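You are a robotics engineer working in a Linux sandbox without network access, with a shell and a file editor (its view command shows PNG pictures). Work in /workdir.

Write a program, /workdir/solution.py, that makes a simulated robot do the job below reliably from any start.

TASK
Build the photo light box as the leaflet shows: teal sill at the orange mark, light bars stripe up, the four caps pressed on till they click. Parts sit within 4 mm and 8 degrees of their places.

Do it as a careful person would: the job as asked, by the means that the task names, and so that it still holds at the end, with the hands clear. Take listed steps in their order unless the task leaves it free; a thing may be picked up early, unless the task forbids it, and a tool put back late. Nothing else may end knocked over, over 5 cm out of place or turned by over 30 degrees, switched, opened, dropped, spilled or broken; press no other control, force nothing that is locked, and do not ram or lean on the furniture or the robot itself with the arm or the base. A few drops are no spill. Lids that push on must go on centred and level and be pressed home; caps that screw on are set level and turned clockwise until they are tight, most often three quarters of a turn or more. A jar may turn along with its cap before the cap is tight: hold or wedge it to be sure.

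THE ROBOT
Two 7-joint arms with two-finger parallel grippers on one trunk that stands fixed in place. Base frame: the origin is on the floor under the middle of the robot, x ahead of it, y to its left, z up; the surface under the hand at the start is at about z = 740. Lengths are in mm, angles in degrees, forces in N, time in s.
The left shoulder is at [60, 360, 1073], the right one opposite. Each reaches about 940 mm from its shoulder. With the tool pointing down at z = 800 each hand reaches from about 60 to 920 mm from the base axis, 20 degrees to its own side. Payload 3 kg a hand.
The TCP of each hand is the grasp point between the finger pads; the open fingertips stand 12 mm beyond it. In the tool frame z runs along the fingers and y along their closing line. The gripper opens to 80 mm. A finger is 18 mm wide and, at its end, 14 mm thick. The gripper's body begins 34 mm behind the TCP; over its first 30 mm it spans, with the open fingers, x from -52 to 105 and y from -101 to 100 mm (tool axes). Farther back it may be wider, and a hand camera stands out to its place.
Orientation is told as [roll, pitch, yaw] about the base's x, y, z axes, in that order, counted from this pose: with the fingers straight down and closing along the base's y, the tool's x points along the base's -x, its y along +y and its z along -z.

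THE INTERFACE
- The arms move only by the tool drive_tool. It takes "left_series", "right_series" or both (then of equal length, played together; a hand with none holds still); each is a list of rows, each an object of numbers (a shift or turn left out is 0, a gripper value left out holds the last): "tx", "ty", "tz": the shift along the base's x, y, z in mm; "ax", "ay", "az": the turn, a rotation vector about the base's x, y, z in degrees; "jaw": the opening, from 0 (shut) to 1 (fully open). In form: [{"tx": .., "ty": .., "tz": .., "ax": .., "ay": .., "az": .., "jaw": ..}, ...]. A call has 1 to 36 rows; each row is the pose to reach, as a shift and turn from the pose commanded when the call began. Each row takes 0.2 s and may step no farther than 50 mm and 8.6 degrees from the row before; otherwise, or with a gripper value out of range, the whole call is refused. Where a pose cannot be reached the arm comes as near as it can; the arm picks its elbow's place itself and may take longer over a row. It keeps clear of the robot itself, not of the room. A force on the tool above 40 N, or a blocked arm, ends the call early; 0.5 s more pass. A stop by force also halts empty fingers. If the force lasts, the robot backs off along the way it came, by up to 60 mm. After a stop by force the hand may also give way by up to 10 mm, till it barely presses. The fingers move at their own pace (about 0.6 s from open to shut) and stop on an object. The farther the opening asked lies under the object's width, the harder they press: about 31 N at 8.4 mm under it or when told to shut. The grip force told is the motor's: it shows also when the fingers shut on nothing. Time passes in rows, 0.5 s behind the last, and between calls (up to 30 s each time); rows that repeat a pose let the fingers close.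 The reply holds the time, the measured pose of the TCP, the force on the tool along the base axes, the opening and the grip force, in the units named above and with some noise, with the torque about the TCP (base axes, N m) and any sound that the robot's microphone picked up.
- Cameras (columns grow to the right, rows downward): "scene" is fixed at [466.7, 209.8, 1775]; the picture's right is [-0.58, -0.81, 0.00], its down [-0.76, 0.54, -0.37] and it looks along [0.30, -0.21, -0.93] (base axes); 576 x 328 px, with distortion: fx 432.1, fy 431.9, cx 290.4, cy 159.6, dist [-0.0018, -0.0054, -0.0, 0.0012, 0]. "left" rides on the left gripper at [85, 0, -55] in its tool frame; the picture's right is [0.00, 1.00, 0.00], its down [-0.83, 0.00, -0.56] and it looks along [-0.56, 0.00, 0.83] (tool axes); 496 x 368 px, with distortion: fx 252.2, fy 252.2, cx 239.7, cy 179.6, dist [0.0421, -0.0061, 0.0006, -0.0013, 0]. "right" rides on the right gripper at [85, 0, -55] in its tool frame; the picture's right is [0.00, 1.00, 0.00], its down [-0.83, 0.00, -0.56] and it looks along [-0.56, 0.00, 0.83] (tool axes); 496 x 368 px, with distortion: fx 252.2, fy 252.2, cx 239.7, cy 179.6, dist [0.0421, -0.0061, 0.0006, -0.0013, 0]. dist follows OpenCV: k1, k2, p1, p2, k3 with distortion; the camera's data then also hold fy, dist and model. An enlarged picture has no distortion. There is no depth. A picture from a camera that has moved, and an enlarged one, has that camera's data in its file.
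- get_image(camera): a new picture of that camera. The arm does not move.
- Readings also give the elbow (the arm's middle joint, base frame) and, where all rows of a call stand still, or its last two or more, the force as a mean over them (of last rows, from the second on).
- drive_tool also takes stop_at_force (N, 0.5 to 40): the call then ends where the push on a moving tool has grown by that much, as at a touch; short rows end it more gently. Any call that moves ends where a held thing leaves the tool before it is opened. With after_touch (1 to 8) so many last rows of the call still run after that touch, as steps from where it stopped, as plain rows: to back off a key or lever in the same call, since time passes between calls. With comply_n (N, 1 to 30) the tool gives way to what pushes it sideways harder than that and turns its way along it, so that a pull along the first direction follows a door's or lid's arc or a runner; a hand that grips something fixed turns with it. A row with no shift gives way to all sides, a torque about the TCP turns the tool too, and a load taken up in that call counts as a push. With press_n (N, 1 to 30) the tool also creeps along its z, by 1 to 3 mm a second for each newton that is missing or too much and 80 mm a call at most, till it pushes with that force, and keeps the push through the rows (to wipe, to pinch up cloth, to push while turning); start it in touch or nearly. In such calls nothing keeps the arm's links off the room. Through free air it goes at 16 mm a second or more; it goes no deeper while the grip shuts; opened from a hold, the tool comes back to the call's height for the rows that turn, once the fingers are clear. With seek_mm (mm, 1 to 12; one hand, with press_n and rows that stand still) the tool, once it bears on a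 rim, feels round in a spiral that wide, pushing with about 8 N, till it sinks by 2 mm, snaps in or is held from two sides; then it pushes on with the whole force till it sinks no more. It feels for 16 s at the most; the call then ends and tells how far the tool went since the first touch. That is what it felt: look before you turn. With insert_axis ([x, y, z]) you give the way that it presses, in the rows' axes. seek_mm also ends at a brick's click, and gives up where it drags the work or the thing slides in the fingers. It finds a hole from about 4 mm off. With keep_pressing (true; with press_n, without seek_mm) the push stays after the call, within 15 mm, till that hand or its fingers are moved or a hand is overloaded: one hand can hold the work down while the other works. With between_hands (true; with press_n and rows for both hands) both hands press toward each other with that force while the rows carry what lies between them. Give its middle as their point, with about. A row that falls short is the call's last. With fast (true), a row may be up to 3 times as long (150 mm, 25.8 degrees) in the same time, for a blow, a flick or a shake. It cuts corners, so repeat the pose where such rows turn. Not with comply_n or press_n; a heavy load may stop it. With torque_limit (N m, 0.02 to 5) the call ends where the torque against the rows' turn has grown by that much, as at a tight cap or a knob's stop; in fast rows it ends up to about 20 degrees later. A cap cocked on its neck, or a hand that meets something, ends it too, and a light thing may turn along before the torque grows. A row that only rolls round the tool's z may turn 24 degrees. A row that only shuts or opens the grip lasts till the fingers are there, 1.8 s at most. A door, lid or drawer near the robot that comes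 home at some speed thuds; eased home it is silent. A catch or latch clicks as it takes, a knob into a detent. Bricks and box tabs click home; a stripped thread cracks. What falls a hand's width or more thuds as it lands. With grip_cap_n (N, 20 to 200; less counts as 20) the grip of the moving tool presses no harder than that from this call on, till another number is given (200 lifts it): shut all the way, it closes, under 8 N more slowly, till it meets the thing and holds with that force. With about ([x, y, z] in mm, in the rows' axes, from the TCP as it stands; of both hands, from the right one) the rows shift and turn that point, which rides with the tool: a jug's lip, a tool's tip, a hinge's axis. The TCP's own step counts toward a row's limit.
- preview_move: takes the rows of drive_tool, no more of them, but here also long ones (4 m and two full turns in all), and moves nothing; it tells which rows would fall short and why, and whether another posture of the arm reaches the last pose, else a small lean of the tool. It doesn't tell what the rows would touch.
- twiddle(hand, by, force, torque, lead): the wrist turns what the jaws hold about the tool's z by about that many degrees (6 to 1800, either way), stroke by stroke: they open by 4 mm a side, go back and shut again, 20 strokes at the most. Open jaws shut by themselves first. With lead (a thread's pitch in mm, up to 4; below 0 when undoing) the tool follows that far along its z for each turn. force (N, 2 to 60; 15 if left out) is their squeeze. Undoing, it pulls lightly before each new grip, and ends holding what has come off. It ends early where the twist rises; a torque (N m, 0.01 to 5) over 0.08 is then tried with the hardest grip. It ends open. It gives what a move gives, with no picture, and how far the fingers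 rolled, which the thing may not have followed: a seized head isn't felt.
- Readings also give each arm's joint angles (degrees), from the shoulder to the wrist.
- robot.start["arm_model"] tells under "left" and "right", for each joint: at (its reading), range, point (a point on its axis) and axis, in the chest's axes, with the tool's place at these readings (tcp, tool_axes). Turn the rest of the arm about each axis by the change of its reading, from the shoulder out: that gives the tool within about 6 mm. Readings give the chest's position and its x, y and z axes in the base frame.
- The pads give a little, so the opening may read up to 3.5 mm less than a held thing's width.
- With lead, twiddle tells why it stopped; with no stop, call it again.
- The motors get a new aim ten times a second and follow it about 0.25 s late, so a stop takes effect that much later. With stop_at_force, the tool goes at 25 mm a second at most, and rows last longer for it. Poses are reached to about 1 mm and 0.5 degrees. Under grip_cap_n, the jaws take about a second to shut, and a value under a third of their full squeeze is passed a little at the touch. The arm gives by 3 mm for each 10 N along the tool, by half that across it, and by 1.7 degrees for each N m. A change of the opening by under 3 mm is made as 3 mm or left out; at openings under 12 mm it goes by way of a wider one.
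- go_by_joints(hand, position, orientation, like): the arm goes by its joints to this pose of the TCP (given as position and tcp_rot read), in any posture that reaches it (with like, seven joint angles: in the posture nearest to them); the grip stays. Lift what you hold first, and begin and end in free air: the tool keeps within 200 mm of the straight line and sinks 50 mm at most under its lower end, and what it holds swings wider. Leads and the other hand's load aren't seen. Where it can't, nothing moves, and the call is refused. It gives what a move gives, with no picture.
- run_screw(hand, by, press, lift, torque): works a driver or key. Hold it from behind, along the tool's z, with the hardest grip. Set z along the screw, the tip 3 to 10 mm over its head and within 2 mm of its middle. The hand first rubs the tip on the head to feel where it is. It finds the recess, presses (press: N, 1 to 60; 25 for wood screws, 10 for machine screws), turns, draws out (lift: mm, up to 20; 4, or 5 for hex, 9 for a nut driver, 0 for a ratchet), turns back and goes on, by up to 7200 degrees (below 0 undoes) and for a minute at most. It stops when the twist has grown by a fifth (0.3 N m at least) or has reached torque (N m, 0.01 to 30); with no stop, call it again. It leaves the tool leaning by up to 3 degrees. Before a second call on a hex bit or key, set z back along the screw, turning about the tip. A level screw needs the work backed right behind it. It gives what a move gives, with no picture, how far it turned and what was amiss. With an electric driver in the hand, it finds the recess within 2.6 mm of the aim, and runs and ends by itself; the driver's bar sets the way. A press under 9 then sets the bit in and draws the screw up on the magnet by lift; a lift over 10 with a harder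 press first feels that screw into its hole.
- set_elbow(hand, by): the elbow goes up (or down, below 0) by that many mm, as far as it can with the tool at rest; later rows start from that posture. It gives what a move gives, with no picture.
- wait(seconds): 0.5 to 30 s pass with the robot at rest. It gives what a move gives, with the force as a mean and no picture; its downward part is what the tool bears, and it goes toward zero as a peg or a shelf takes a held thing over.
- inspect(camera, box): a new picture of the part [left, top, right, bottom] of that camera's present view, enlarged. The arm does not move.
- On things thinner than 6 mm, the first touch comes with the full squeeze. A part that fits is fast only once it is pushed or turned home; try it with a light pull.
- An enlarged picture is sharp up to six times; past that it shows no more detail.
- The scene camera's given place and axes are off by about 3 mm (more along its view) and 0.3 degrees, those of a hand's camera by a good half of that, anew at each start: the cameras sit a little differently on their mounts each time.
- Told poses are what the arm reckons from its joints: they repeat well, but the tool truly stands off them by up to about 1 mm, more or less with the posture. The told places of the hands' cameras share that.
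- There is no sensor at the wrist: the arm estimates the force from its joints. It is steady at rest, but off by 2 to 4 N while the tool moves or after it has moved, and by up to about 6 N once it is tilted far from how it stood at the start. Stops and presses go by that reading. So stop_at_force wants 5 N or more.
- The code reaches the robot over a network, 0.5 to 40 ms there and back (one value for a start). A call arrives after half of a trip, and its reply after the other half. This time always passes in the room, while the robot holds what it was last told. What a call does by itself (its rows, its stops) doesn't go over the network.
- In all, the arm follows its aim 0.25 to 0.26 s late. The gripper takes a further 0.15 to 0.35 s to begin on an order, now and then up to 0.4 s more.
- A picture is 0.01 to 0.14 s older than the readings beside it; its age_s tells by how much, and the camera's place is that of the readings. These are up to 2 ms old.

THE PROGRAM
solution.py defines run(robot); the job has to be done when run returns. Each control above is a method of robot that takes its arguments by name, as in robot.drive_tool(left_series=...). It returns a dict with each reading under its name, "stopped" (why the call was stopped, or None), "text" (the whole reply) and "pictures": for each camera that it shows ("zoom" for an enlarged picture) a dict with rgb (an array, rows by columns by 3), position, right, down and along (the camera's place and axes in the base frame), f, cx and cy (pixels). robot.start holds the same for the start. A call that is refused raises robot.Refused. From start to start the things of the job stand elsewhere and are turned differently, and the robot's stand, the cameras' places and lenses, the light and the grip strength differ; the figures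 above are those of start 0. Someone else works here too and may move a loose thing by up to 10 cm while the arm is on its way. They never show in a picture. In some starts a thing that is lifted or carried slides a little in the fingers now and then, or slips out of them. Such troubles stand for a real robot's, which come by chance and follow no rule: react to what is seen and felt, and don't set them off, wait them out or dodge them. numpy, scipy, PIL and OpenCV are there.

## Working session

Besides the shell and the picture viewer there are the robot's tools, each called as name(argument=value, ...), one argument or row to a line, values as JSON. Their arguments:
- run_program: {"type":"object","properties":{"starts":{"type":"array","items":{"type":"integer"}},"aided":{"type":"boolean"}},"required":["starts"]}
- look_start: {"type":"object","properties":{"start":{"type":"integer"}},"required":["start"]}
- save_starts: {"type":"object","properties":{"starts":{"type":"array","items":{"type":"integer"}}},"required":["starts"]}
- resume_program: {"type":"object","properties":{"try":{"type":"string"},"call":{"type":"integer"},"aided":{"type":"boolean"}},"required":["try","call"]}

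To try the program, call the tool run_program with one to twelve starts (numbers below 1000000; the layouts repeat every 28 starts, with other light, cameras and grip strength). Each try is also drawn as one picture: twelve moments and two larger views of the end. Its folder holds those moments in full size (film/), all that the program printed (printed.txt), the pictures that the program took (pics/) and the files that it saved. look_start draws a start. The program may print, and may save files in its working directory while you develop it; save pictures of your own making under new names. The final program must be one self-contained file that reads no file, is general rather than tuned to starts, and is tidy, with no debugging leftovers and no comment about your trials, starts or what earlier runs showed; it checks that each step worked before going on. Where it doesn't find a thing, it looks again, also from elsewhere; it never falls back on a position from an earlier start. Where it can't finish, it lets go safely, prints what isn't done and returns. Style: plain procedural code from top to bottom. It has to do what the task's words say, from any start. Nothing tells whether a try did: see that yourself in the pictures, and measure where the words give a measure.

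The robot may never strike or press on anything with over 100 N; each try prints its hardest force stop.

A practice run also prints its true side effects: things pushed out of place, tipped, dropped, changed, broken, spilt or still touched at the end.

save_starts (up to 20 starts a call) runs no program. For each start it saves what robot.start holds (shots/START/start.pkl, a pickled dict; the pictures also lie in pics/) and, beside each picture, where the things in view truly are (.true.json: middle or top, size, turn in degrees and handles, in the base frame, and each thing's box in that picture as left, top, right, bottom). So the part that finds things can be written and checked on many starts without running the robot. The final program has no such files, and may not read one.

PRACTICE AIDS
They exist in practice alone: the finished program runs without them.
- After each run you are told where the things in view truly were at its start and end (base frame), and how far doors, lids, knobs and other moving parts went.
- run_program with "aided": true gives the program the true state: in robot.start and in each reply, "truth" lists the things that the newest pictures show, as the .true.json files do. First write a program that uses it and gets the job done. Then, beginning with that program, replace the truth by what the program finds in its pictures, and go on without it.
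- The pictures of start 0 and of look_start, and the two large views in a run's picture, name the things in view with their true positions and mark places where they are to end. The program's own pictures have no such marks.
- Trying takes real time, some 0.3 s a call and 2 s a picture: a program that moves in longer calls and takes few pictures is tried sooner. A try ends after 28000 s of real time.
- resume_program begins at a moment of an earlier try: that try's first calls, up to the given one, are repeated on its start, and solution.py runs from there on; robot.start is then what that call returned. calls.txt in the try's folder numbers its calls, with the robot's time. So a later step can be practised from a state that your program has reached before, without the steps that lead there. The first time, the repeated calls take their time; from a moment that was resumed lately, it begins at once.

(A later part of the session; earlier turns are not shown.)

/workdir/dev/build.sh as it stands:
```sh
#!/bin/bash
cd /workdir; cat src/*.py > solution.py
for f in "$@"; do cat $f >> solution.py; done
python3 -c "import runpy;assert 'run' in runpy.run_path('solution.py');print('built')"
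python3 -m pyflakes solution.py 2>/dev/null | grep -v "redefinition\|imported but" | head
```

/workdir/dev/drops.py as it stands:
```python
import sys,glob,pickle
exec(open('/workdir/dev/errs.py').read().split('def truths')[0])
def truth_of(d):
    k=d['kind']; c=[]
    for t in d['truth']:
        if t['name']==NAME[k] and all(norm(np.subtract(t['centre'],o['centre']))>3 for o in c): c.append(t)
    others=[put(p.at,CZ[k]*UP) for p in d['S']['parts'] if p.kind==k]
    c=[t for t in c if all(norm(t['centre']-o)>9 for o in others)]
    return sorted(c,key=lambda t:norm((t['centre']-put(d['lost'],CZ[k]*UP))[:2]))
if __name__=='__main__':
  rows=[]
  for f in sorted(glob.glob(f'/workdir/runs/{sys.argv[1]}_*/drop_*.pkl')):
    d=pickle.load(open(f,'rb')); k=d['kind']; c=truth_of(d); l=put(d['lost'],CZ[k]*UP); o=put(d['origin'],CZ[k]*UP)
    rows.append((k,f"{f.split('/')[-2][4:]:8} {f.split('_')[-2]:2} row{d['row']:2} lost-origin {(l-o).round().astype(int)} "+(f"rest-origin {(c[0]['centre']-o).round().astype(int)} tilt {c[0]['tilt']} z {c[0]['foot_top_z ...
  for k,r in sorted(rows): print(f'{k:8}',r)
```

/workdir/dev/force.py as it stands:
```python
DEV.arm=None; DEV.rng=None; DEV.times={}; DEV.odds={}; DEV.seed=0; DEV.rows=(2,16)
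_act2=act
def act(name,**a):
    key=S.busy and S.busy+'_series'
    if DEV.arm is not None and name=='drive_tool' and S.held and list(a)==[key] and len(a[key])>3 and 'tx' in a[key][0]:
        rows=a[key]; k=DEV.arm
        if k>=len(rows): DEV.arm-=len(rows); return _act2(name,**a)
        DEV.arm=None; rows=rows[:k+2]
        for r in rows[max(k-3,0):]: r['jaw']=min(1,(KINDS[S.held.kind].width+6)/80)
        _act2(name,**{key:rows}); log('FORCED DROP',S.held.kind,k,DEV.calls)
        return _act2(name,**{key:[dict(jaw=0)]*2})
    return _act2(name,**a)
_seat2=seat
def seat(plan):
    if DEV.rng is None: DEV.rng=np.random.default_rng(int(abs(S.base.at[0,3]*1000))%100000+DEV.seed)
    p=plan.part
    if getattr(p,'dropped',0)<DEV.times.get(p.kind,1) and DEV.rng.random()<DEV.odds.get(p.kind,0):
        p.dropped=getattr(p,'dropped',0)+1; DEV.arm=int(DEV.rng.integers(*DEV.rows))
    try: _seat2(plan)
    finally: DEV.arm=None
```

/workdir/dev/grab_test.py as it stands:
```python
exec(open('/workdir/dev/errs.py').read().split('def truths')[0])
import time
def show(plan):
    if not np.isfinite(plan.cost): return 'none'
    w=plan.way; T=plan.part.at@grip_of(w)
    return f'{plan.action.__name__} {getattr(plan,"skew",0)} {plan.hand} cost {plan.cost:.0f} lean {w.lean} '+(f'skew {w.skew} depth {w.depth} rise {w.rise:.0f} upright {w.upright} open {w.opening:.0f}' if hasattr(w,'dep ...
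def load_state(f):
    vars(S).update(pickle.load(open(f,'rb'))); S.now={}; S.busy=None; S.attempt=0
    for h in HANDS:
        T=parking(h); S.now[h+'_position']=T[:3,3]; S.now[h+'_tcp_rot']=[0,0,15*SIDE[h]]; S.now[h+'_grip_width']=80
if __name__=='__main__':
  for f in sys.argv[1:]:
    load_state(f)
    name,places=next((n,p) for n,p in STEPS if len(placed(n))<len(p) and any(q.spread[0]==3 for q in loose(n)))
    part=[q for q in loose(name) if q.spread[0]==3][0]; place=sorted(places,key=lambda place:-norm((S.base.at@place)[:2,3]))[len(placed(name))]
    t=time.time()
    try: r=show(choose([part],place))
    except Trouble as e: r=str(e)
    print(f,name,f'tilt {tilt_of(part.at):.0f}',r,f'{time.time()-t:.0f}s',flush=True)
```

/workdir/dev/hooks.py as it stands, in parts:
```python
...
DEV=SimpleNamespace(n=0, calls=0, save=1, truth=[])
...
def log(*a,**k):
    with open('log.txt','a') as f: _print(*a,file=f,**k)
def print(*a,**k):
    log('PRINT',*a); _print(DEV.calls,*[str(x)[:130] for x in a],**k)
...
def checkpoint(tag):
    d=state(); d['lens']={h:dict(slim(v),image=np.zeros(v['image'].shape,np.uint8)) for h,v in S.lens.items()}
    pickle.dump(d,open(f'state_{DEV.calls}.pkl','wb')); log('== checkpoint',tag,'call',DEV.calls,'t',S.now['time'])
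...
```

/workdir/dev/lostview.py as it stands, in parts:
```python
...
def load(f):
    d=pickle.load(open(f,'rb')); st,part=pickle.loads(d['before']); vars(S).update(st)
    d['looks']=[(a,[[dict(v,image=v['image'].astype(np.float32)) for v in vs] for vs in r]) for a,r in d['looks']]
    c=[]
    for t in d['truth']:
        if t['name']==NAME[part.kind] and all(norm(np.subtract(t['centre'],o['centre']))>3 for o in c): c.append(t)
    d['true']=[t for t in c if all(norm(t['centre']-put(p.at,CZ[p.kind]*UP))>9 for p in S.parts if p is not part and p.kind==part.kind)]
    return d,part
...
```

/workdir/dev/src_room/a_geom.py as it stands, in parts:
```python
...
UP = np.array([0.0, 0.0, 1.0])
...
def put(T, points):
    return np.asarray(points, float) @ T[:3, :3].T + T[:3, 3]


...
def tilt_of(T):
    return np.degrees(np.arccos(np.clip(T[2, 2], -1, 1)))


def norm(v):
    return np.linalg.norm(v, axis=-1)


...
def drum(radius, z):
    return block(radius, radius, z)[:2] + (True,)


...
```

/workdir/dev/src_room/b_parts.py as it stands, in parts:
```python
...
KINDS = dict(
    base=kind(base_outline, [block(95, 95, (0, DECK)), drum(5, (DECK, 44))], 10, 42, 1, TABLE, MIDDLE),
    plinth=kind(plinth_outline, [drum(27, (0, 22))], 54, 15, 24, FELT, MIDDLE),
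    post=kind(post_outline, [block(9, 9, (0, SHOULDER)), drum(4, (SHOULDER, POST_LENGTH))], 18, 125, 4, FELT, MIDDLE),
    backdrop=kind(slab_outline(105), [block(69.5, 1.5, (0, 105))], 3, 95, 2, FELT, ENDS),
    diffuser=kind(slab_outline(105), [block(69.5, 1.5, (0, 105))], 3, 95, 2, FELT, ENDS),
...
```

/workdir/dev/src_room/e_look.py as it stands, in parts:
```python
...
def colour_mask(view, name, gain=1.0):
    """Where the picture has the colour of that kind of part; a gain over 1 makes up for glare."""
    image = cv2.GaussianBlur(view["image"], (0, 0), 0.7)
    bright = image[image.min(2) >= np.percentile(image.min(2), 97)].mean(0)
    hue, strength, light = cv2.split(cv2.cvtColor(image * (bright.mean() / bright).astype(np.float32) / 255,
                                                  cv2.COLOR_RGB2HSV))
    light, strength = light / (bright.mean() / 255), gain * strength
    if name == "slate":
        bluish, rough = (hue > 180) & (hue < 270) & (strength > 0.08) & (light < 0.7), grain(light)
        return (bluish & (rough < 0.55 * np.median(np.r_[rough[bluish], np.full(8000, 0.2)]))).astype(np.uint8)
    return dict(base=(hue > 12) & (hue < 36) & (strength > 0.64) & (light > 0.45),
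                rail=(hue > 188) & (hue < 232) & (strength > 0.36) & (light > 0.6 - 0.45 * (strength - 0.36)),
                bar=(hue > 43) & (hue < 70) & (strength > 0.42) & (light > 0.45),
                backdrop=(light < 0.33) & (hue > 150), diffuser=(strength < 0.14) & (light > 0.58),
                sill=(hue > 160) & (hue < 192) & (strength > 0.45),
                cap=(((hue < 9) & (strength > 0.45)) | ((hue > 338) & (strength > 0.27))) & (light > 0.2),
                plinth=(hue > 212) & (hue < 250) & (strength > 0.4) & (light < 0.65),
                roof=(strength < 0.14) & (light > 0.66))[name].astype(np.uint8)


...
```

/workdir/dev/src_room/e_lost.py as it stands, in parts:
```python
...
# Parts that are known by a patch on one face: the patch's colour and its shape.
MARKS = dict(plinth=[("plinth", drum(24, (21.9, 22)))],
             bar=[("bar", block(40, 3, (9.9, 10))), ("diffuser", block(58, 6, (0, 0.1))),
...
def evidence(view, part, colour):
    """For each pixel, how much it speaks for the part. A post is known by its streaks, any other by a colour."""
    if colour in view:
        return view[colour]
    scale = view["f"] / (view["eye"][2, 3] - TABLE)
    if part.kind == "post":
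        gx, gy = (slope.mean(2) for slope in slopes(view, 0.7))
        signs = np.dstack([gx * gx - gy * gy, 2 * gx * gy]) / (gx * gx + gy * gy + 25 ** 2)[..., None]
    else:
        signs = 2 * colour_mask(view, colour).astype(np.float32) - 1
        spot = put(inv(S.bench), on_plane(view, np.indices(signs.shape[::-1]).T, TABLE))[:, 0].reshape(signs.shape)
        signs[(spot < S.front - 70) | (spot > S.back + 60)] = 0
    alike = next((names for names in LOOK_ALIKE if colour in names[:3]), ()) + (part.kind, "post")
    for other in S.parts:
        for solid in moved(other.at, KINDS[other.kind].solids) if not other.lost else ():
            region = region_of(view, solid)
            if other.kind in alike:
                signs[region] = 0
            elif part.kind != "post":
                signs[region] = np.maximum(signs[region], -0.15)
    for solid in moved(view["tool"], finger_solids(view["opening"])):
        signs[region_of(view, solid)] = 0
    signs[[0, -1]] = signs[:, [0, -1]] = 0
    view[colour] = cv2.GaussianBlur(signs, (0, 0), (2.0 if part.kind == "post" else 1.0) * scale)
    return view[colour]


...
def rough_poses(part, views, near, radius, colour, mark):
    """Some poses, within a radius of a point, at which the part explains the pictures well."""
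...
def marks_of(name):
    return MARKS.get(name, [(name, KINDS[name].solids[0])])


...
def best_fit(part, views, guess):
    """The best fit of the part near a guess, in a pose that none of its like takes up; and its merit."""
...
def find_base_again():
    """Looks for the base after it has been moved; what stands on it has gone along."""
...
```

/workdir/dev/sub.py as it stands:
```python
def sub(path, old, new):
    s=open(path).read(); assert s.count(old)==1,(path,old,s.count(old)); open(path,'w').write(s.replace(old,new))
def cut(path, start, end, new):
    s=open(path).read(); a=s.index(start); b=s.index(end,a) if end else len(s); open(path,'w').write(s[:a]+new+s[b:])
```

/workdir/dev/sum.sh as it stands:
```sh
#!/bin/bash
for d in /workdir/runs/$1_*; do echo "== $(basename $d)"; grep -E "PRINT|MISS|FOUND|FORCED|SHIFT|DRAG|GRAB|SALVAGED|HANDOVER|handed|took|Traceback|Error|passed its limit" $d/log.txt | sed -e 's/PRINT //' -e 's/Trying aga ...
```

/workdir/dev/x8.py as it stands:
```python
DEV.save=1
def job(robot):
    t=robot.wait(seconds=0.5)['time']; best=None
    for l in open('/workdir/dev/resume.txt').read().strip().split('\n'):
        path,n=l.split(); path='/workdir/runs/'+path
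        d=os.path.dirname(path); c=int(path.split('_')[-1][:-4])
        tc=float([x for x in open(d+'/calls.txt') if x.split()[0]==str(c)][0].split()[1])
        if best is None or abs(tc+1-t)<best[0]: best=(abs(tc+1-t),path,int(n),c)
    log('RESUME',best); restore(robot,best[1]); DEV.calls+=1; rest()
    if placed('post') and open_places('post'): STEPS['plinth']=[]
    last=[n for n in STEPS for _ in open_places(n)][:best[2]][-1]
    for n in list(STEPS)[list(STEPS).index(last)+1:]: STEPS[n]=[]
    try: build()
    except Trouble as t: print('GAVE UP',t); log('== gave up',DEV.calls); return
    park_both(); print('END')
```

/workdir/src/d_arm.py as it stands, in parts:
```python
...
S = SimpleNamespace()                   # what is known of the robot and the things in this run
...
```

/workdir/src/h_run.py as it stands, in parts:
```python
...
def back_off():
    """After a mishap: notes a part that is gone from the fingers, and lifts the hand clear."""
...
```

```bash
cd /workdir && cat dev/lost_test.py | head -40; cat > /tmp/t.py <<'E'
exec(open('/workdir/dev/grab_test.py').read().split("if __name__")[0])
import glob
def hsv(view):
    image = cv2.GaussianBlur(view["image"].astype(np.float32), (0, 0), 0.7)
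    bright = image[image.min(2) >= np.percentile(image.min(2), 97)].mean(0)
    h,s,l = cv2.split(cv2.cvtColor(image * (bright.mean() / bright).astype(np.float32) / 255, cv2.COLOR_RGB2HSV))
    return h,s,l/(bright.mean()/255)
ims=[]
for f in ['071_start2002/lost_118','071_start2009/lost_116','053_start233/lost_114','037_start140/lost_87','037_start141/lost_96','037_start142/lost_83','037_start143/lost_94','037_start144/lost_92','037_start145/lost_78','036_start126/lost_81']:
    d=pickle.load(open(f'/workdir/runs/{f}_plinth.pkl','rb')); v=d['looks'][0][1][0][1]; h,s,l=hsv(v)
    m=((h<32)|(h>350))&(s>0.25)&(l<0.42)
    im=v['image'].copy(); o=im.copy(); o[m]=(0,255,0); ims.append(cv2.resize(np.hstack([im,o])[...,::-1],(600,222)))
    w=(h<35)&(s>0.2); print(f,np.percentile(l[w],[1,5,20,50]).round(2))
cv2.imwrite('/tmp/e.png',np.vstack([np.hstack(ims[i:i+2]) for i in range(0,len(ims),2)]))
E
python3 /tmp/t.py
```

```text
import sys,glob,pickle,time
exec(open('/workdir/dev/drops.py').read().split("if __name__=='__main__':\n  rows")[0])
run,kinds=sys.argv[1],sys.argv[2].split(',')
ims=[]
def wire(im,v,T,k,col):
    c=project(v,corners(moved(T,KINDS[k].solids[:1])))
    for i in range(8):
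        for b in(1,2,4):
            if not i&b: cv2.line(im,tuple((c[i]*16).astype(int)),tuple((c[i|b]*16).astype(int)),col,1,cv2.LINE_AA,4)
for f in sorted(glob.glob(f'/workdir/runs/{run}_*/drop_*.pkl')):
    d=pickle.load(open(f,'rb')); k=d['kind']
    if k not in kinds: continue
    vars(S).update(d['S']); S.back=put(inv(S.bench),corners([s for n,t in S.trays.items() for s in moved(t,[block(TRAYS[n]['x'],TRAYS[n]['y'],0)])]))[:,0].max()
    # parts dropped earlier in that run are known where they lie
    views=[dict(v,image=v['image'].astype(np.float32),opening=80) for v in d['views']]
    part=SimpleNamespace(kind=k,at=d['lost'],place=None); [setattr(p,'lost',False) for p in S.parts]
    for g in glob.glob(f.split('drop_')[0]+'drop_*.pkl'):
        if int(g.split('_')[-2])<int(f.split('_')[-2]):
            e=pickle.load(open(g,'rb')); c=truth_of(e); c=[t for t in c if all(norm(t['centre']-put(p.at,CZ[p.kind]*UP))>9 for p in S.parts)]
            if c:
                t=c[0]; big=t['tilt']>45
                at=flat(t['centre'],t['yaw'])@pose(turn=(90*big*(e['kind']!='post'),90*big*(e['kind']=='post'),0))@pose(-CZ[e['kind']]*UP); add_part(e['kind'],at)
    t0=time.time(); Ts=[T for c,m in MARKS.get(k,[(k,KINDS[k].solids[0])]) for T in rough_poses(part,views,d['lost'][:3,3],130,c,m)]; t1=time.time(); fs=[best_fit(part,views,T) for T in Ts]; T=max(fs,key=lambda f:f[1])[0]; dt=t1-t0; print(f'{time.time()-t1:.1f}',[round(float(f[1]),2) for f in fs],end=' ')
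    c=put(T,CZ[k]*UP); cs=[t for t in d['truth'] if t['name']==NAME[k]]
    mid=put(T,KINDS[k].solids[0][0][:3,3]); c2=2*mid-c
    t=min(cs,key=lambda t:min(norm(t['centre']-c),norm(t['centre']-c2))) if cs else dict(centre=np.zeros(3),tilt=0)
    e=c-t['centre']
    print(k,f.split('/')[-2][4:],f.split('_')[-2],f'{dt:.1f}s err',e,'tilt',round(np.degrees(np.arccos(abs(T[2,2])))),t['tilt'],flush=True)
    v=views[0]; im=v['image'].astype(np.uint8).copy(); [wire(im,v,U,k,(255,255,0)) for U in Ts]; wire(im,v,T,k,(0,255,0)); ev=evidence(v,part,k); ev=norm(ev)*2-0.5 if ev.ndim==3 else ev
    both=[cv2.getRectSubPix(i,(220,220),tuple(map(float,project(v,np.r_[d['lost'][:2,3],760][None])[0]))) for i in(im,cv2.cvtColor(np.clip(ev*127+128,0,255).astype(np.uint8),cv2.COLOR_GRAY2RGB))]
    cv2.putText(both[0],f.split('/')[-2][9:]+'/'+f.split('_')[-2],(3,14),0,0.5,(255,0,255),1); ims.append(np.hstack(both))
while len(ims)%3: ims.append(0*ims[0])
cv2.imwrite('/workdir/'+(sys.argv[3] if len(sys.argv)>3 else 'm.png'),np.vstack([np.hstack(ims[i:i+3]) for i in range(0,len(ims),3)])[...,::-1])
071_start2002/lost_118 [0.1 0.2 0.3 0.6]
071_start2009/lost_116 [0.1 0.1 0.2 0.6]
053_start233/lost_114 [0.1 0.1 0.2 0.3]
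037_start140/lost_87 [0.2 0.3 0.4 0.6]
037_start141/lost_96 [0.2 0.3 0.4 0.6]
037_start142/lost_83 [0.2 0.4 0.5 0.7]
037_start143/lost_94 [0.  0.1 0.1 0.2]
037_start144/lost_92 [0.  0.1 0.1 0.2]
037_start145/lost_78 [0.2 0.4 0.5 0.7]
036_start126/lost_81 [0.2 0.3 0.4 0.6]
```

View /tmp/e.png

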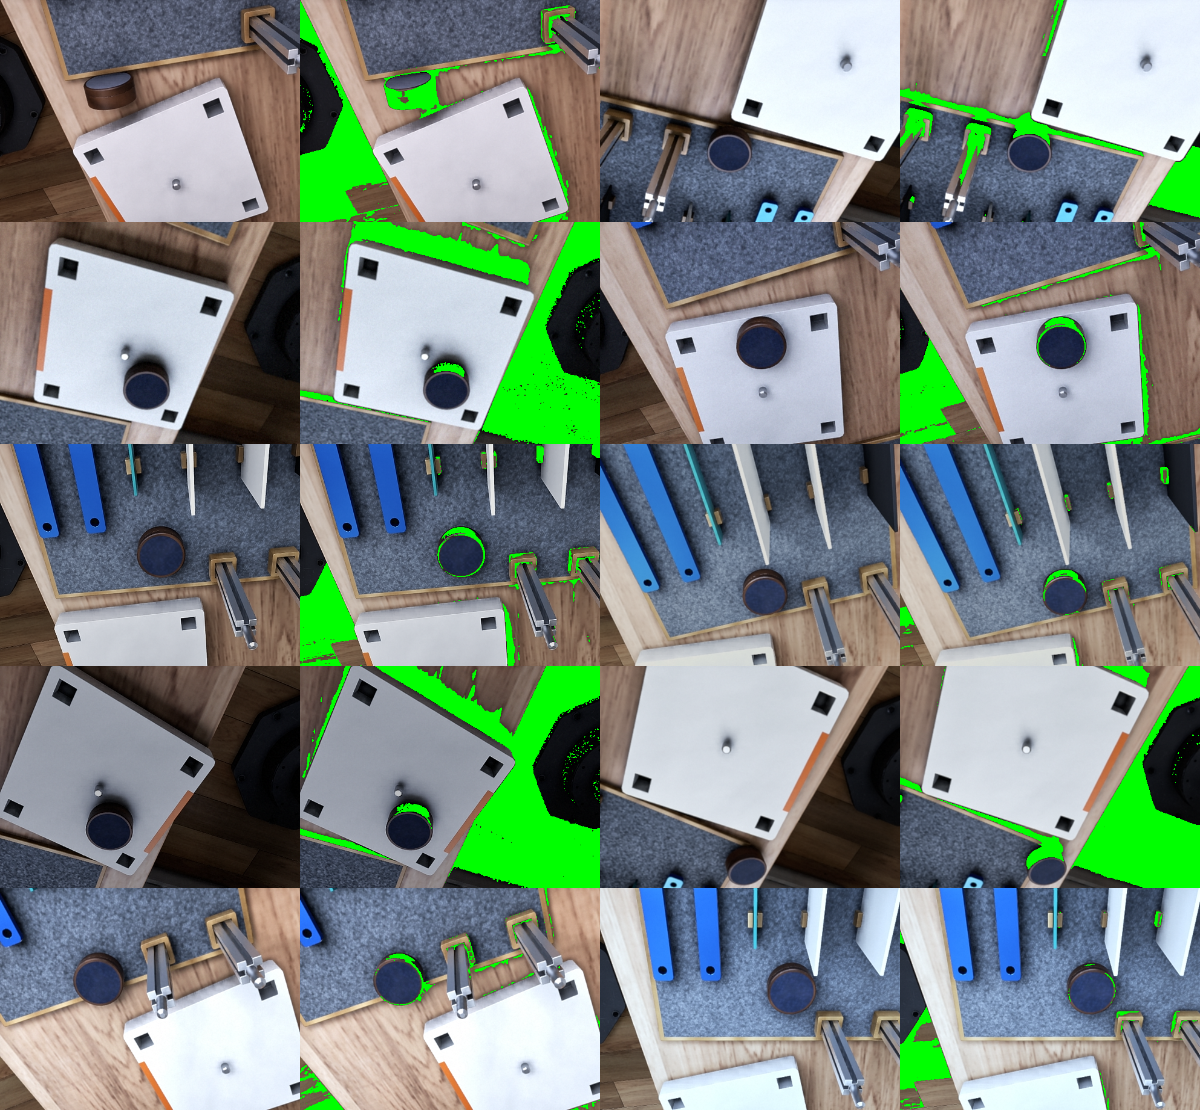

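```bash
cd /workdir && python3 - <<'E'
exec(open('dev/sub.py').read())
sub('src/e_lost.py','''MARKS = dict(plinth=[("plinth", drum(24, (21.9, 22)))],''','''MARKS = dict(plinth=[("plinth", drum(24, (21.9, 22))), ("walnut", drum(27, (0, 20)))],''')
sub('src/e_look.py','''                roof=(strength < 0.14)''','''                walnut=((hue < 32) | (hue > 350)) & (strength > 0.25) & (light < 0.42),
                roof=(strength < 0.14)''')
sub('src/e_lost.py','''signs[(spot < S.front - 70) | (spot > S.back + 60)] = 0''','''signs[(spot < S.front - (10 if colour == "walnut" else 70)) | (spot > S.back + 60)] = 0''')
E
dev/build.sh; cat > dev/lt4.py <<'E'
exec(open('/workdir/dev/grab_test.py').read().split("if __name__")[0])
for f in sys.argv[1:]:
    d=pickle.load(open(f,'rb')); st,part=pickle.loads(d['before']); vars(S).update(st); part.lost=True
    for p in S.parts:
        if p.kind==part.kind and norm((p.at-part.at)[:3,3])<1e-6: part=p; p.lost=True
    (near,*_),vs=d['looks'][0]; views=[dict(v,image=v['image'].astype(np.float32)) for v in vs[0]]; t=time.time(); out=[]
    for colour,mark in marks_of(part.kind):
        for T in rough_poses(part,views,near,130,colour,mark):
            U,m=best_fit(part,views,T); out.append(f"{colour[0]} {m:.2f} {put(U,KINDS[part.kind].solids[0][0][:3,3]).round().astype(int)} t{tilt_of(U):.0f}")
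    print(f[5:20],'|'.join(out),f'{time.time()-t:.0f}s',flush=True)
E
export OMP_NUM_THREADS=1; (python3 dev/lt4.py runs/071_start2002/lost_{118,244,377,495}_plinth.pkl runs/071_start2009/lost_116_plinth.pkl runs/053_start233/lost_114_plinth.pkl > /tmp/a.txt 2>&1 &  python3 dev/lt4.py runs/037_start14*/lost_*_plinth.pkl > /tmp/b.txt 2>&1; wait); cat /tmp/a.txt /tmp/b.txt
```

```text
built
071_start2002/l p 0.05 [630  64 769] t170|p 0.23 [627  76 803] t84|w 0.84 [610 133 766] t90|w 0.29 [616 119 783] t174 15s
071_start2002/l p 0.04 [630  64 803] t179|p 0.20 [651  83 788] t89|w 0.80 [610 134 767] t89|w 0.32 [614 117 779] t177 16s
071_start2002/l p 0.44 [662 310 786] t114|p 0.37 [613 338 783] t120|w 0.27 [731 297 771] t85|w 0.28 [738 360 768] t82 15s
071_start2002/l p 0.39 [614 341 784] t118|p 0.46 [662 325 786] t111|w 0.31 [732 278 767] t175|w 0.26 [739 355 766] t100 15s
071_start2009/l p 0.89 [719  23 759] t0|p 0.46 [718  20 782] t66|w 0.66 [719  19 763] t5|w 0.22 [719 -20 753] t174 16s
053_start233/lo p 0.86 [604 -50 783] t0|p 0.35 [601 -37 763] t174|w 0.16 [ 634 -184  758] t92|w 0.18 [ 658 -186  752] t172 15s
037_start140/lo p 0.92 [685  47 784] t0|p 0.48 [685  37 763] t173|w 0.19 [713 -97 799] t74|w 0.47 [ 731 -121  799] t116 13s
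037_start141/lo p 0.96 [695 134 759] t0|p 0.49 [695 135 779] t56|w 0.18 [714  13 797] t88|w 0.25 [727 -13 791] t98 14s
037_start142/lo p 0.90 [740  87 760] t0|p 0.41 [742  90 783] t64|w 0.27 [728  11 786] t95|w 0.19 [662  20 783] t139 15s
037_start143/lo p 0.95 [610 -28 783] t0|p 0.33 [607 -15 764] t175|w 0.38 [ 573 -160  761] t80|w 0.33 [ 555 -161  785] t79 14s
037_start144/lo p 0.28 [569  98 770] t169|p 0.32 [569  81 774] t173|w 0.31 [569  77 762] t34|w 0.25 [580  26 790] t92 16s
037_start145/lo p 0.97 [519 486 761] t0|p 0.33 [523 485 780] t54|w 0.30 [562 499 819] t93|w 0.34 [579 507 846] t97 16s
```

```bash
cd /workdir && echo "071_start2002/state_118.pkl 1" > dev/resume.txt; dev/build.sh dev/hooks.py dev/x8.py
```

```text
built
```

resume_program(
  try="071_start2002",
  call=118,
  aided=true,
)

```text
start 2002: the program ran to its end; ended at 312 s after 128 calls; force stops 0; side effects: none; picture: runs/072_start2002/film.png
truly, at the start (base frame, mm): light box base middle [717.0, -42.0, 762.0], turned -82.0 degrees; show plinth middle [678.0, 171.0, 759.0], turned 21.0 degrees; grooved post middle [842.0, 144.0, 827.0], turned -97.0 degrees; grooved post middle [834.0, -207.0, 827.0], turned -85.0 degrees; grooved post middle [773.0, 153.0, 827.0], turned -97.0 degrees; grooved post middle [764.0, -212.0, 827.0], turned -85.0 degrees; backdrop panel middle [865.0, 310.0, 800.0], turned -97.0 degrees; diffuser panel middle [810.0, 317.0, 800.0], turned -97.0 degrees; diffuser panel middle [756.0, 323.0, 800.0], turned -97.0 degrees; front sill middle [704.0, 330.0, 762.0], turned -97.0 degrees; side rail middle [654.0, 315.0, 760.0], turned -97.0 degrees; light bar middle [636.0, -336.0, 761.0], turned -85.0 degrees; side rail middle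 [602.0, 321.0, 760.0], turned -97.0 degrees; light bar middle [584.0, -340.0, 761.0], turned -85.0 degrees; diffuser roof middle [804.0, -367.0, 761.0], turned -85.0 degrees; corner cap middle [675.0, -222.0, 755.0], turned -91.0 degrees
truly, at the end (base frame, mm): light box base middle [649.0, -2.0, 762.0], turned -82.0 degrees; show plinth middle [649.0, -1.0, 783.0], turned 159.0 degrees; grooved post middle [842.0, 144.0, 827.0], turned -97.0 degrees; grooved post middle [834.0, -207.0, 827.0], turned -85.0 degrees; grooved post middle [773.0, 153.0, 827.0], turned -97.0 degrees; grooved post middle [764.0, -212.0, 827.0], turned -85.0 degrees; backdrop panel middle [865.0, 310.0, 800.0], turned -97.0 degrees; diffuser panel middle [810.0, 317.0, 800.0], turned -97.0 degrees; diffuser panel middle [756.0, 323.0, 800.0], turned -97.0 degrees; front sill middle [704.0, 330.0, 762.0], turned -97.0 degrees; side rail middle [654.0, 315.0, 760.0], turned -97.0 degrees; light bar middle [636.0, -336.0, 761.0], turned -85.0 degrees; side rail middle [602.0, 321.0, 760.0], turned -97.0 degrees; light bar middle [584.0, -340.0, 761.0], turned -85.0 degrees; diffuser roof middle [804.0, -367.0, 761.0], turned -85.0 degrees; corner cap middle [675.0, -222.0, 755.0], turned -91.0 degrees
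246 END
```

```bash
cd /workdir && dev/sum.sh 072
```

```text
== 072_start2002
FOUND plinth [610.13 133.9  766.81] tilt 89 44s ('err', ([0.13, 0.9 , 0.81]), 90)
SHIFT plinth left 5.1 -45 [-2.12  0.   13.12] 0 0
FOUND plinth [671.82 179.44 759.12] tilt 0 43s ('err', ([-0.18, -0.56,  0.12]), 0)
END
```

```bash
cd /workdir && cp -r src dev/src_bak12 && cat > dev/x16.py <<'E'
DEV.save=1; DEV.odds=dict(plinth=0.9,sill=0.5,rail=0.35,bar=0.35,cap=0.45,roof=0.9); DEV.rows=(6,26)
_persist=persist
def persist(step,*arguments):
    for S.attempt in range(5):
        try:
            if S.attempt: back_off()
            if S.base and S.base.lost: find_base_again()
            return step(*arguments)
        except Stuck:
            log('PRINT stuck',DEV.calls); checkpoint('stuck'); raise
        except Trouble as trouble:
            log('PRINT again',DEV.calls,trouble); last=trouble
    log('PRINT GAVE UP',arguments[:1],DEV.calls); checkpoint('gave up')
    raise last
E
dev/build.sh dev/hooks.py dev/force.py dev/x16.py
```

```text
built
```

run_program(
  starts=[300,301,302,303,304,305,306,307],
  aided=true,
)

```text
start 300: the program ran to its end; ended at 2028 s after 1517 calls; force stops 0; side effects: none; picture: runs/073_start300/film.png
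truly, at the start (base frame, mm): light box base middle [666.0, -46.0, 762.0], turned 6.0 degrees; show plinth middle [699.0, 139.0, 759.0], turned -90.0 degrees; grooved post middle [849.0, 127.0, 827.0], turned -90.0 degrees; grooved post middle [855.0, -198.0, 827.0], turned -90.0 degrees; grooved post middle [779.0, 127.0, 827.0], turned -90.0 degrees; grooved post middle [785.0, -198.0, 827.0], turned -90.0 degrees; backdrop panel middle [852.0, 294.0, 800.0], turned -90.0 degrees; diffuser panel middle [797.0, 294.0, 800.0], turned -90.0 degrees; diffuser panel middle [742.0, 294.0, 800.0], turned -90.0 degrees; front sill middle [690.0, 294.0, 762.0], turned -90.0 degrees; side rail middle [642.0, 274.0, 760.0], turned -90.0 degrees; light bar middle [647.0, -310.0, 761.0], turned -90.0 degrees; side rail middle [590.0, 274.0, 760.0], turned -90.0 degrees; light bar middle [595.0, -310.0, 761.0], turned -90.0 degrees; diffuser roof middle [818.0, -402.0, 758.0], turned -85.0 degrees; corner cap middle [702.0, -210.0, 755.0], turned -90.0 degrees
truly, at the end (base frame, mm): light box base middle [658.0, -19.0, 762.0], turned 6.0 degrees; show plinth middle [658.0, -20.0, 783.0], turned -66.0 degrees; grooved post middle [576.0, 48.0, 825.0], turned -84.0 degrees; grooved post middle [591.0, -101.0, 825.0], turned -85.0 degrees; grooved post middle [725.0, 63.0, 826.0], turned -84.0 degrees; grooved post middle [741.0, -86.0, 826.0], turned -84.0 degrees; backdrop panel middle [651.0, 55.0, 824.0], turned 6.0 degrees; diffuser panel middle [583.0, -27.0, 824.0], turned -84.0 degrees; diffuser panel middle [733.0, -11.0, 824.0], turned -84.0 degrees; front sill middle [666.0, -94.0, 786.0], turned 6.0 degrees; side rail middle [583.0, -27.0, 882.0], turned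 -84.0 degrees; light bar middle [666.0, -93.0, 891.0], turned -175.0 degrees; side rail middle [733.0, -12.0, 882.0], turned -84.0 degrees; light bar middle [651.0, 56.0, 891.0], turned -174.0 degrees; diffuser roof middle [605.0, -233.0, 761.0], turned -61.0 degrees; corner cap middle [576.0, 48.0, 903.0], turned 113.0 degrees
1512 Stopped, as the roof is not where it was. Not yet in place: roof.

start 301: the program ran to its end; ended at 852 s after 592 calls; force stops 0; side effects: none; picture: runs/073_start301/film.png
truly, at the start (base frame, mm): light box base middle [720.0, -133.0, 762.0], turned 1.0 degrees; show plinth middle [724.0, 30.0, 759.0], turned -126.0 degrees; grooved post middle [855.0, 34.0, 827.0], turned -87.0 degrees; grooved post middle [855.0, -298.0, 827.0], turned -90.0 degrees; grooved post middle [785.0, 30.0, 827.0], turned -87.0 degrees; grooved post middle [785.0, -298.0, 827.0], turned -90.0 degrees; backdrop panel middle [848.0, 201.0, 800.0], turned -87.0 degrees; diffuser panel middle [793.0, 198.0, 800.0], turned -87.0 degrees; diffuser panel middle [738.0, 195.0, 800.0], turned -87.0 degrees; front sill middle [686.0, 192.0, 762.0], turned -87.0 degrees; side rail middle [639.0, 168.0, 760.0], turned -87.0 degrees; light bar middle [647.0, -410.0, 761.0], turned -90.0 degrees; side rail middle [587.0, 165.0, 760.0], turned -87.0 degrees; light bar middle [595.0, -410.0, 761.0], turned -90.0 degrees; diffuser roof middle [812.0, -455.0, 761.0], turned -90.0 degrees; corner cap middle [702.0, -310.0, 755.0], turned -90.0 degrees
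truly, at the end (base frame, mm): light box base middle [645.0, -115.0, 762.0], turned 2.0 degrees; show plinth middle [645.0, -115.0, 783.0], turned -154.0 degrees; grooved post middle [568.0, -43.0, 825.0], turned -88.0 degrees; grooved post middle [718.0, -38.0, 825.0], turned -89.0 degrees; grooved post middle [572.0, -193.0, 825.0], turned -178.0 degrees; grooved post middle [722.0, -188.0, 825.0], turned -88.0 degrees; backdrop panel middle [643.0, -40.0, 824.0], turned 1.0 degrees; diffuser panel middle [721.0, -113.0, 824.0], turned -88.0 degrees; diffuser panel middle [570.0, -118.0, 824.0], turned -88.0 degrees; front sill middle [586.0, 59.0, 749.0], turned -150.0 degrees; side rail middle [657.0, 171.0, 759.0], turned -82.0 degrees; light bar middle [647.0, -410.0, 761.0], turned -90.0 degrees; side rail middle [584.0, 168.0, 760.0], turned -90.0 degrees; light bar middle [595.0, -410.0, 761.0], turned -90.0 degrees; diffuser roof middle [812.0, -455.0, 761.0], turned -90.0 degrees; corner cap middle [702.0, -310.0, 755.0], turned -90.0 degrees
583 Stopped, as the hands cannot turn the sill over. Not yet in place: sill, rail, bar, cap, roof.

start 302: the program ran to its end; ended at 1416 s after 1052 calls; force stops 0; side effects: none; picture: runs/073_start302/film.png
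truly, at the start (base frame, mm): light box base middle [727.0, 15.0, 762.0], turned -91.0 degrees; show plinth middle [692.0, 218.0, 759.0], turned -95.0 degrees; grooved post middle [840.0, 193.0, 827.0], turned -95.0 degrees; grooved post middle [853.0, -153.0, 827.0], turned -87.0 degrees; grooved post middle [771.0, 199.0, 827.0], turned -95.0 degrees; grooved post middle [783.0, -156.0, 827.0], turned -87.0 degrees; backdrop panel middle [857.0, 360.0, 800.0], turned -95.0 degrees; diffuser panel middle [802.0, 364.0, 800.0], turned -95.0 degrees; diffuser panel middle [747.0, 369.0, 800.0], turned -95.0 degrees; front sill middle [695.0, 374.0, 762.0], turned -95.0 degrees; side rail middle [646.0, 357.0, 760.0], turned -95.0 degrees; light bar middle [651.0, -275.0, 761.0], turned -87.0 degrees; side rail middle [594.0, 361.0, 760.0], turned -95.0 degrees; light bar middle [599.0, -278.0, 761.0], turned -87.0 degrees; diffuser roof middle [818.0, -312.0, 761.0], turned -87.0 degrees; corner cap middle [700.0, -173.0, 755.0], turned -87.0 degrees
truly, at the end (base frame, mm): light box base middle [653.0, 3.0, 762.0], turned -86.0 degrees; show plinth middle [653.0, 3.0, 783.0], turned -121.0 degrees; grooved post middle [583.0, -77.0, 826.0], turned -86.0 degrees; grooved post middle [573.0, 73.0, 826.0], turned -86.0 degrees; grooved post middle [723.0, 82.0, 826.0], turned -86.0 degrees; grooved post middle [733.0, -67.0, 826.0], turned -86.0 degrees; backdrop panel middle [728.0, 8.0, 824.0], turned 94.0 degrees; diffuser panel middle [649.0, 78.0, 824.0], turned -176.0 degrees; diffuser panel middle [658.0, -72.0, 824.0], turned -176.0 degrees; front sill middle [578.0, -2.0, 786.0], turned 94.0 degrees; side rail middle [648.0, 77.0, 882.0], turned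 -176.0 degrees; light bar middle [578.0, -2.0, 891.0], turned -86.0 degrees; side rail middle [658.0, -72.0, 882.0], turned -176.0 degrees; light bar middle [728.0, 7.0, 891.0], turned -86.0 degrees; diffuser roof middle [729.0, -331.0, 761.0], turned -87.0 degrees; corner cap middle [583.0, -77.0, 903.0], turned -63.0 degrees
1048 Stopped, as no hand can get at the cap. Not yet in place: cap, roof.

start 303: the program ran to its end; ended at 1671 s after 1468 calls; force stops 0; side effects: lightbox roof on the floor; picture: runs/073_start303/film.png
truly, at the start (base frame, mm): light box base middle [747.0, -143.0, 762.0], turned 82.0 degrees; show plinth middle [678.0, 55.0, 759.0], turned -56.0 degrees; grooved post middle [849.0, 30.0, 827.0], turned -98.0 degrees; grooved post middle [855.0, -298.0, 827.0], turned -90.0 degrees; grooved post middle [779.0, 40.0, 827.0], turned -98.0 degrees; grooved post middle [785.0, -298.0, 827.0], turned -90.0 degrees; backdrop panel middle [874.0, 195.0, 800.0], turned -98.0 degrees; diffuser panel middle [820.0, 203.0, 800.0], turned -98.0 degrees; diffuser panel middle [765.0, 210.0, 800.0], turned -98.0 degrees; front sill middle [714.0, 218.0, 762.0], turned -98.0 degrees; side rail middle [663.0, 204.0, 760.0], turned -98.0 degrees; light bar middle [647.0, -410.0, 761.0], turned -90.0 degrees; side rail middle [612.0, 211.0, 760.0], turned -98.0 degrees; light bar middle [595.0, -410.0, 761.0], turned -90.0 degrees; diffuser roof middle [812.0, -455.0, 761.0], turned -90.0 degrees; corner cap middle [702.0, -336.0, 755.0], turned -39.0 degrees
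truly, at the end (base frame, mm): light box base middle [637.0, -86.0, 762.0], turned 75.0 degrees; show plinth middle [637.0, -86.0, 783.0], turned -52.0 degrees; grooved post middle [545.0, -138.0, 825.0], turned -105.0 degrees; grooved post middle [689.0, -178.0, 825.0], turned -105.0 degrees; grooved post middle [584.0, 6.0, 825.0], turned -105.0 degrees; grooved post middle [729.0, -33.0, 825.0], turned -15.0 degrees; backdrop panel middle [565.0, -66.0, 824.0], turned -105.0 degrees; diffuser panel middle [617.0, -158.0, 824.0], turned -15.0 degrees; diffuser panel middle [657.0, -13.0, 824.0], turned -15.0 degrees; front sill middle [710.0, -105.0, 786.0], turned 75.0 degrees; side rail middle [617.0, -158.0, 882.0], turned -15.0 degrees; light bar middle [564.0, -66.0, 891.0], turned 75.0 degrees; side rail middle [656.0, -14.0, 882.0], turned -15.0 degrees; light bar middle [709.0, -105.0, 891.0], turned 75.0 degrees; diffuser roof middle [422.0, -401.0, 13.0], turned -167.0 degrees; corner cap middle [729.0, -33.0, 903.0], turned -7.0 degrees
1464 Stopped, as the roof was not found. Not yet in place: roof.

start 304: the program ran to its end; ended at 1320 s after 1067 calls; force stops 0; side effects: none; picture: runs/073_start304/film.png
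truly, at the start (base frame, mm): light box base middle [682.0, -36.0, 762.0], turned -91.0 degrees; show plinth middle [620.0, 155.0, 759.0], turned -58.0 degrees; grooved post middle [855.0, 129.0, 827.0], turned -95.0 degrees; grooved post middle [836.0, -200.0, 827.0], turned -87.0 degrees; grooved post middle [785.0, 134.0, 827.0], turned -95.0 degrees; grooved post middle [766.0, -204.0, 827.0], turned -87.0 degrees; backdrop panel middle [870.0, 295.0, 800.0], turned -95.0 degrees; diffuser panel middle [815.0, 299.0, 800.0], turned -95.0 degrees; diffuser panel middle [761.0, 304.0, 800.0], turned -95.0 degrees; front sill middle [709.0, 308.0, 762.0], turned -95.0 degrees; side rail middle [659.0, 291.0, 760.0], turned -95.0 degrees; light bar middle [634.0, -323.0, 761.0], turned -87.0 degrees; side rail middle [607.0, 295.0, 760.0], turned -95.0 degrees; light bar middle [582.0, -325.0, 761.0], turned -87.0 degrees; diffuser roof middle [801.0, -359.0, 761.0], turned -87.0 degrees; corner cap middle [684.0, -220.0, 755.0], turned -87.0 degrees
truly, at the end (base frame, mm): light box base middle [642.0, -11.0, 762.0], turned -95.0 degrees; show plinth middle [642.0, -11.0, 783.0], turned -79.0 degrees; grooved post middle [562.0, -80.0, 825.0], turned -95.0 degrees; grooved post middle [574.0, 70.0, 825.0], turned -94.0 degrees; grooved post middle [711.0, -92.0, 825.0], turned -95.0 degrees; backdrop panel middle [718.0, -17.0, 824.0], turned -95.0 degrees; diffuser panel middle [637.0, -86.0, 824.0], turned -5.0 degrees; diffuser panel middle [649.0, 64.0, 824.0], turned -4.0 degrees; front sill middle [568.0, -5.0, 786.0], turned -95.0 degrees; side rail middle [649.0, 64.0, 882.0], turned -5.0 degrees; light bar middle [567.0, -5.0, 891.0], turned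 -95.0 degrees; side rail middle [637.0, -86.0, 882.0], turned -5.0 degrees; light bar middle [718.0, -17.0, 891.0], turned -94.0 degrees; diffuser roof middle [643.0, -12.0, 894.0], turned -95.0 degrees; corner cap middle [711.0, -92.0, 903.0], turned -57.0 degrees; corner cap middle [562.0, -80.0, 903.0], turned 15.0 degrees
1063 The light box is built.

start 305: the program ran to its end; ended at 1933 s after 1397 calls; force stops 0; side effects: none; picture: runs/073_start305/film.png
truly, at the start (base frame, mm): light box base middle [715.0, -50.0, 762.0], turned 5.0 degrees; show plinth middle [692.0, 159.0, 759.0], turned 46.0 degrees; grooved post middle [840.0, 140.0, 827.0], turned -98.0 degrees; grooved post middle [855.0, -198.0, 827.0], turned -90.0 degrees; grooved post middle [771.0, 149.0, 827.0], turned -98.0 degrees; grooved post middle [785.0, -198.0, 827.0], turned -90.0 degrees; backdrop panel middle [866.0, 305.0, 800.0], turned -98.0 degrees; diffuser panel middle [811.0, 312.0, 800.0], turned -98.0 degrees; diffuser panel middle [757.0, 320.0, 800.0], turned -98.0 degrees; front sill middle [705.0, 327.0, 762.0], turned -98.0 degrees; side rail middle [655.0, 313.0, 760.0], turned -98.0 degrees; light bar middle [647.0, -310.0, 761.0], turned -90.0 degrees; side rail middle [603.0, 320.0, 760.0], turned -98.0 degrees; light bar middle [595.0, -310.0, 761.0], turned -90.0 degrees; diffuser roof middle [812.0, -355.0, 761.0], turned -90.0 degrees; corner cap middle [696.0, -196.0, 755.0], turned 81.0 degrees
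truly, at the end (base frame, mm): light box base middle [643.0, -11.0, 762.0], turned 4.0 degrees; show plinth middle [643.0, -11.0, 783.0], turned 8.0 degrees; grooved post middle [563.0, 58.0, 825.0], turned -86.0 degrees; grooved post middle [713.0, 69.0, 825.0], turned -86.0 degrees; grooved post middle [724.0, -81.0, 825.0], turned -86.0 degrees; backdrop panel middle [638.0, 64.0, 824.0], turned -176.0 degrees; diffuser panel middle [569.0, -16.0, 824.0], turned 94.0 degrees; front sill middle [648.0, -85.0, 786.0], turned -176.0 degrees; side rail middle [719.0, -6.0, 882.0], turned 94.0 degrees; light bar middle [649.0, -86.0, 891.0], turned -176.0 degrees; side rail middle [569.0, -17.0, 882.0], turned 94.0 degrees; light bar middle [638.0, 64.0, 891.0], turned -176.0 degrees; diffuser roof middle [644.0, -11.0, 894.0], turned 3.0 degrees; corner cap middle [563.0, 58.0, 903.0], turned 86.0 degrees; corner cap middle [724.0, -81.0, 903.0], turned -97.0 degrees; corner cap middle [574.0, -91.0, 903.0], turned 20.0 degrees
1393 The light box is built.

start 306: the program ran to its end; ended at 1168 s after 938 calls; force stops 0; side effects: none; picture: runs/073_start306/film.png
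truly, at the start (base frame, mm): light box base middle [719.0, -140.0, 762.0], turned 173.0 degrees; show plinth middle [634.0, 33.0, 759.0], turned 118.0 degrees; grooved post middle [874.0, 34.0, 827.0], turned -90.0 degrees; grooved post middle [862.0, -307.0, 827.0], turned -93.0 degrees; grooved post middle [804.0, 34.0, 827.0], turned -90.0 degrees; grooved post middle [792.0, -303.0, 827.0], turned -93.0 degrees; backdrop panel middle [875.0, 202.0, 800.0], turned -90.0 degrees; diffuser panel middle [820.0, 201.0, 800.0], turned -90.0 degrees; diffuser panel middle [765.0, 201.0, 800.0], turned -90.0 degrees; front sill middle [713.0, 200.0, 762.0], turned -90.0 degrees; side rail middle [665.0, 179.0, 760.0], turned -90.0 degrees; light bar middle [648.0, -407.0, 761.0], turned -93.0 degrees; side rail middle [613.0, 179.0, 760.0], turned -90.0 degrees; light bar middle [596.0, -404.0, 761.0], turned -93.0 degrees; diffuser roof middle [814.0, -513.0, 761.0], turned 67.0 degrees; corner cap middle [704.0, -332.0, 755.0], turned -56.0 degrees
truly, at the end (base frame, mm): light box base middle [716.0, -137.0, 762.0], turned 169.0 degrees; show plinth middle [717.0, -137.0, 783.0], turned 85.0 degrees; grooved post middle [628.0, -196.0, 825.0], turned -101.0 degrees; grooved post middle [804.0, -78.0, 825.0], turned -11.0 degrees; grooved post middle [657.0, -49.0, 825.0], turned -101.0 degrees; grooved post middle [775.0, -225.0, 825.0], turned -101.0 degrees; backdrop panel middle [702.0, -210.0, 824.0], turned -11.0 degrees; diffuser panel middle [643.0, -122.0, 824.0], turned -101.0 degrees; diffuser panel middle [790.0, -152.0, 824.0], turned -101.0 degrees; front sill middle [731.0, -64.0, 786.0], turned 169.0 degrees; side rail middle [642.0, -122.0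, 882.0], turned -101.0 degrees; light bar middle [702.0, -210.0, 891.0], turned -11.0 degrees; side rail middle [790.0, -151.0, 882.0], turned -101.0 degrees; light bar middle [731.0, -63.0, 891.0], turned -11.0 degrees; diffuser roof middle [716.0, -136.0, 894.0], turned 169.0 degrees; corner cap middle [657.0, -49.0, 903.0], turned -38.0 degrees
934 The light box is built.

start 307: the program ran to its end; ended at 1165 s after 919 calls; force stops 0; side effects: none; picture: runs/073_start307/film.png
truly, at the start (base frame, mm): light box base middle [750.0, -33.0, 762.0], turned -95.0 degrees; show plinth middle [697.0, 174.0, 759.0], turned -100.0 degrees; grooved post middle [843.0, 135.0, 827.0], turned -100.0 degrees; grooved post middle [855.0, -198.0, 827.0], turned -90.0 degrees; grooved post middle [774.0, 148.0, 827.0], turned -100.0 degrees; grooved post middle [785.0, -198.0, 827.0], turned -90.0 degrees; backdrop panel middle [875.0, 299.0, 800.0], turned -100.0 degrees; diffuser panel middle [821.0, 309.0, 800.0], turned -100.0 degrees; diffuser panel middle [767.0, 319.0, 800.0], turned -100.0 degrees; front sill middle [715.0, 328.0, 762.0], turned -100.0 degrees; side rail middle [664.0, 316.0, 760.0], turned -100.0 degrees; light bar middle [647.0, -310.0, 761.0], turned -90.0 degrees; side rail middle [613.0, 326.0, 760.0], turned -100.0 degrees; light bar middle [595.0, -310.0, 761.0], turned -90.0 degrees; diffuser roof middle [812.0, -355.0, 761.0], turned -90.0 degrees; corner cap middle [662.0, -197.0, 755.0], turned -2.0 degrees
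truly, at the end (base frame, mm): light box base middle [649.0, 2.0, 762.0], turned -98.0 degrees; show plinth middle [649.0, 1.0, 783.0], turned -136.0 degrees; grooved post middle [564.0, -62.0, 826.0], turned -98.0 degrees; grooved post middle [585.0, 87.0, 825.0], turned -8.0 degrees; grooved post middle [733.0, 66.0, 825.0], turned -98.0 degrees; backdrop panel middle [723.0, -9.0, 824.0], turned 82.0 degrees; diffuser panel middle [639.0, -72.0, 824.0], turned 172.0 degrees; diffuser panel middle [659.0, 77.0, 824.0], turned 172.0 degrees; front sill middle [574.0, 12.0, 786.0], turned 82.0 degrees; side rail middle [638.0, -73.0, 882.0], turned 172.0 degrees; light bar middle [574.0, 12.0, 891.0], turned -98.0 degrees; side rail middle [659.0, 76.0, 882.0], turned 172.0 degrees; light bar middle [723.0, -9.0, 891.0], turned -98.0 degrees; diffuser roof middle [649.0, 2.0, 894.0], turned -98.0 degrees; corner cap middle [712.0, -83.0, 903.0], turned -2.0 degrees; corner cap middle [733.0, 66.0, 903.0], turned -131.0 degrees
915 The light box is built.
```

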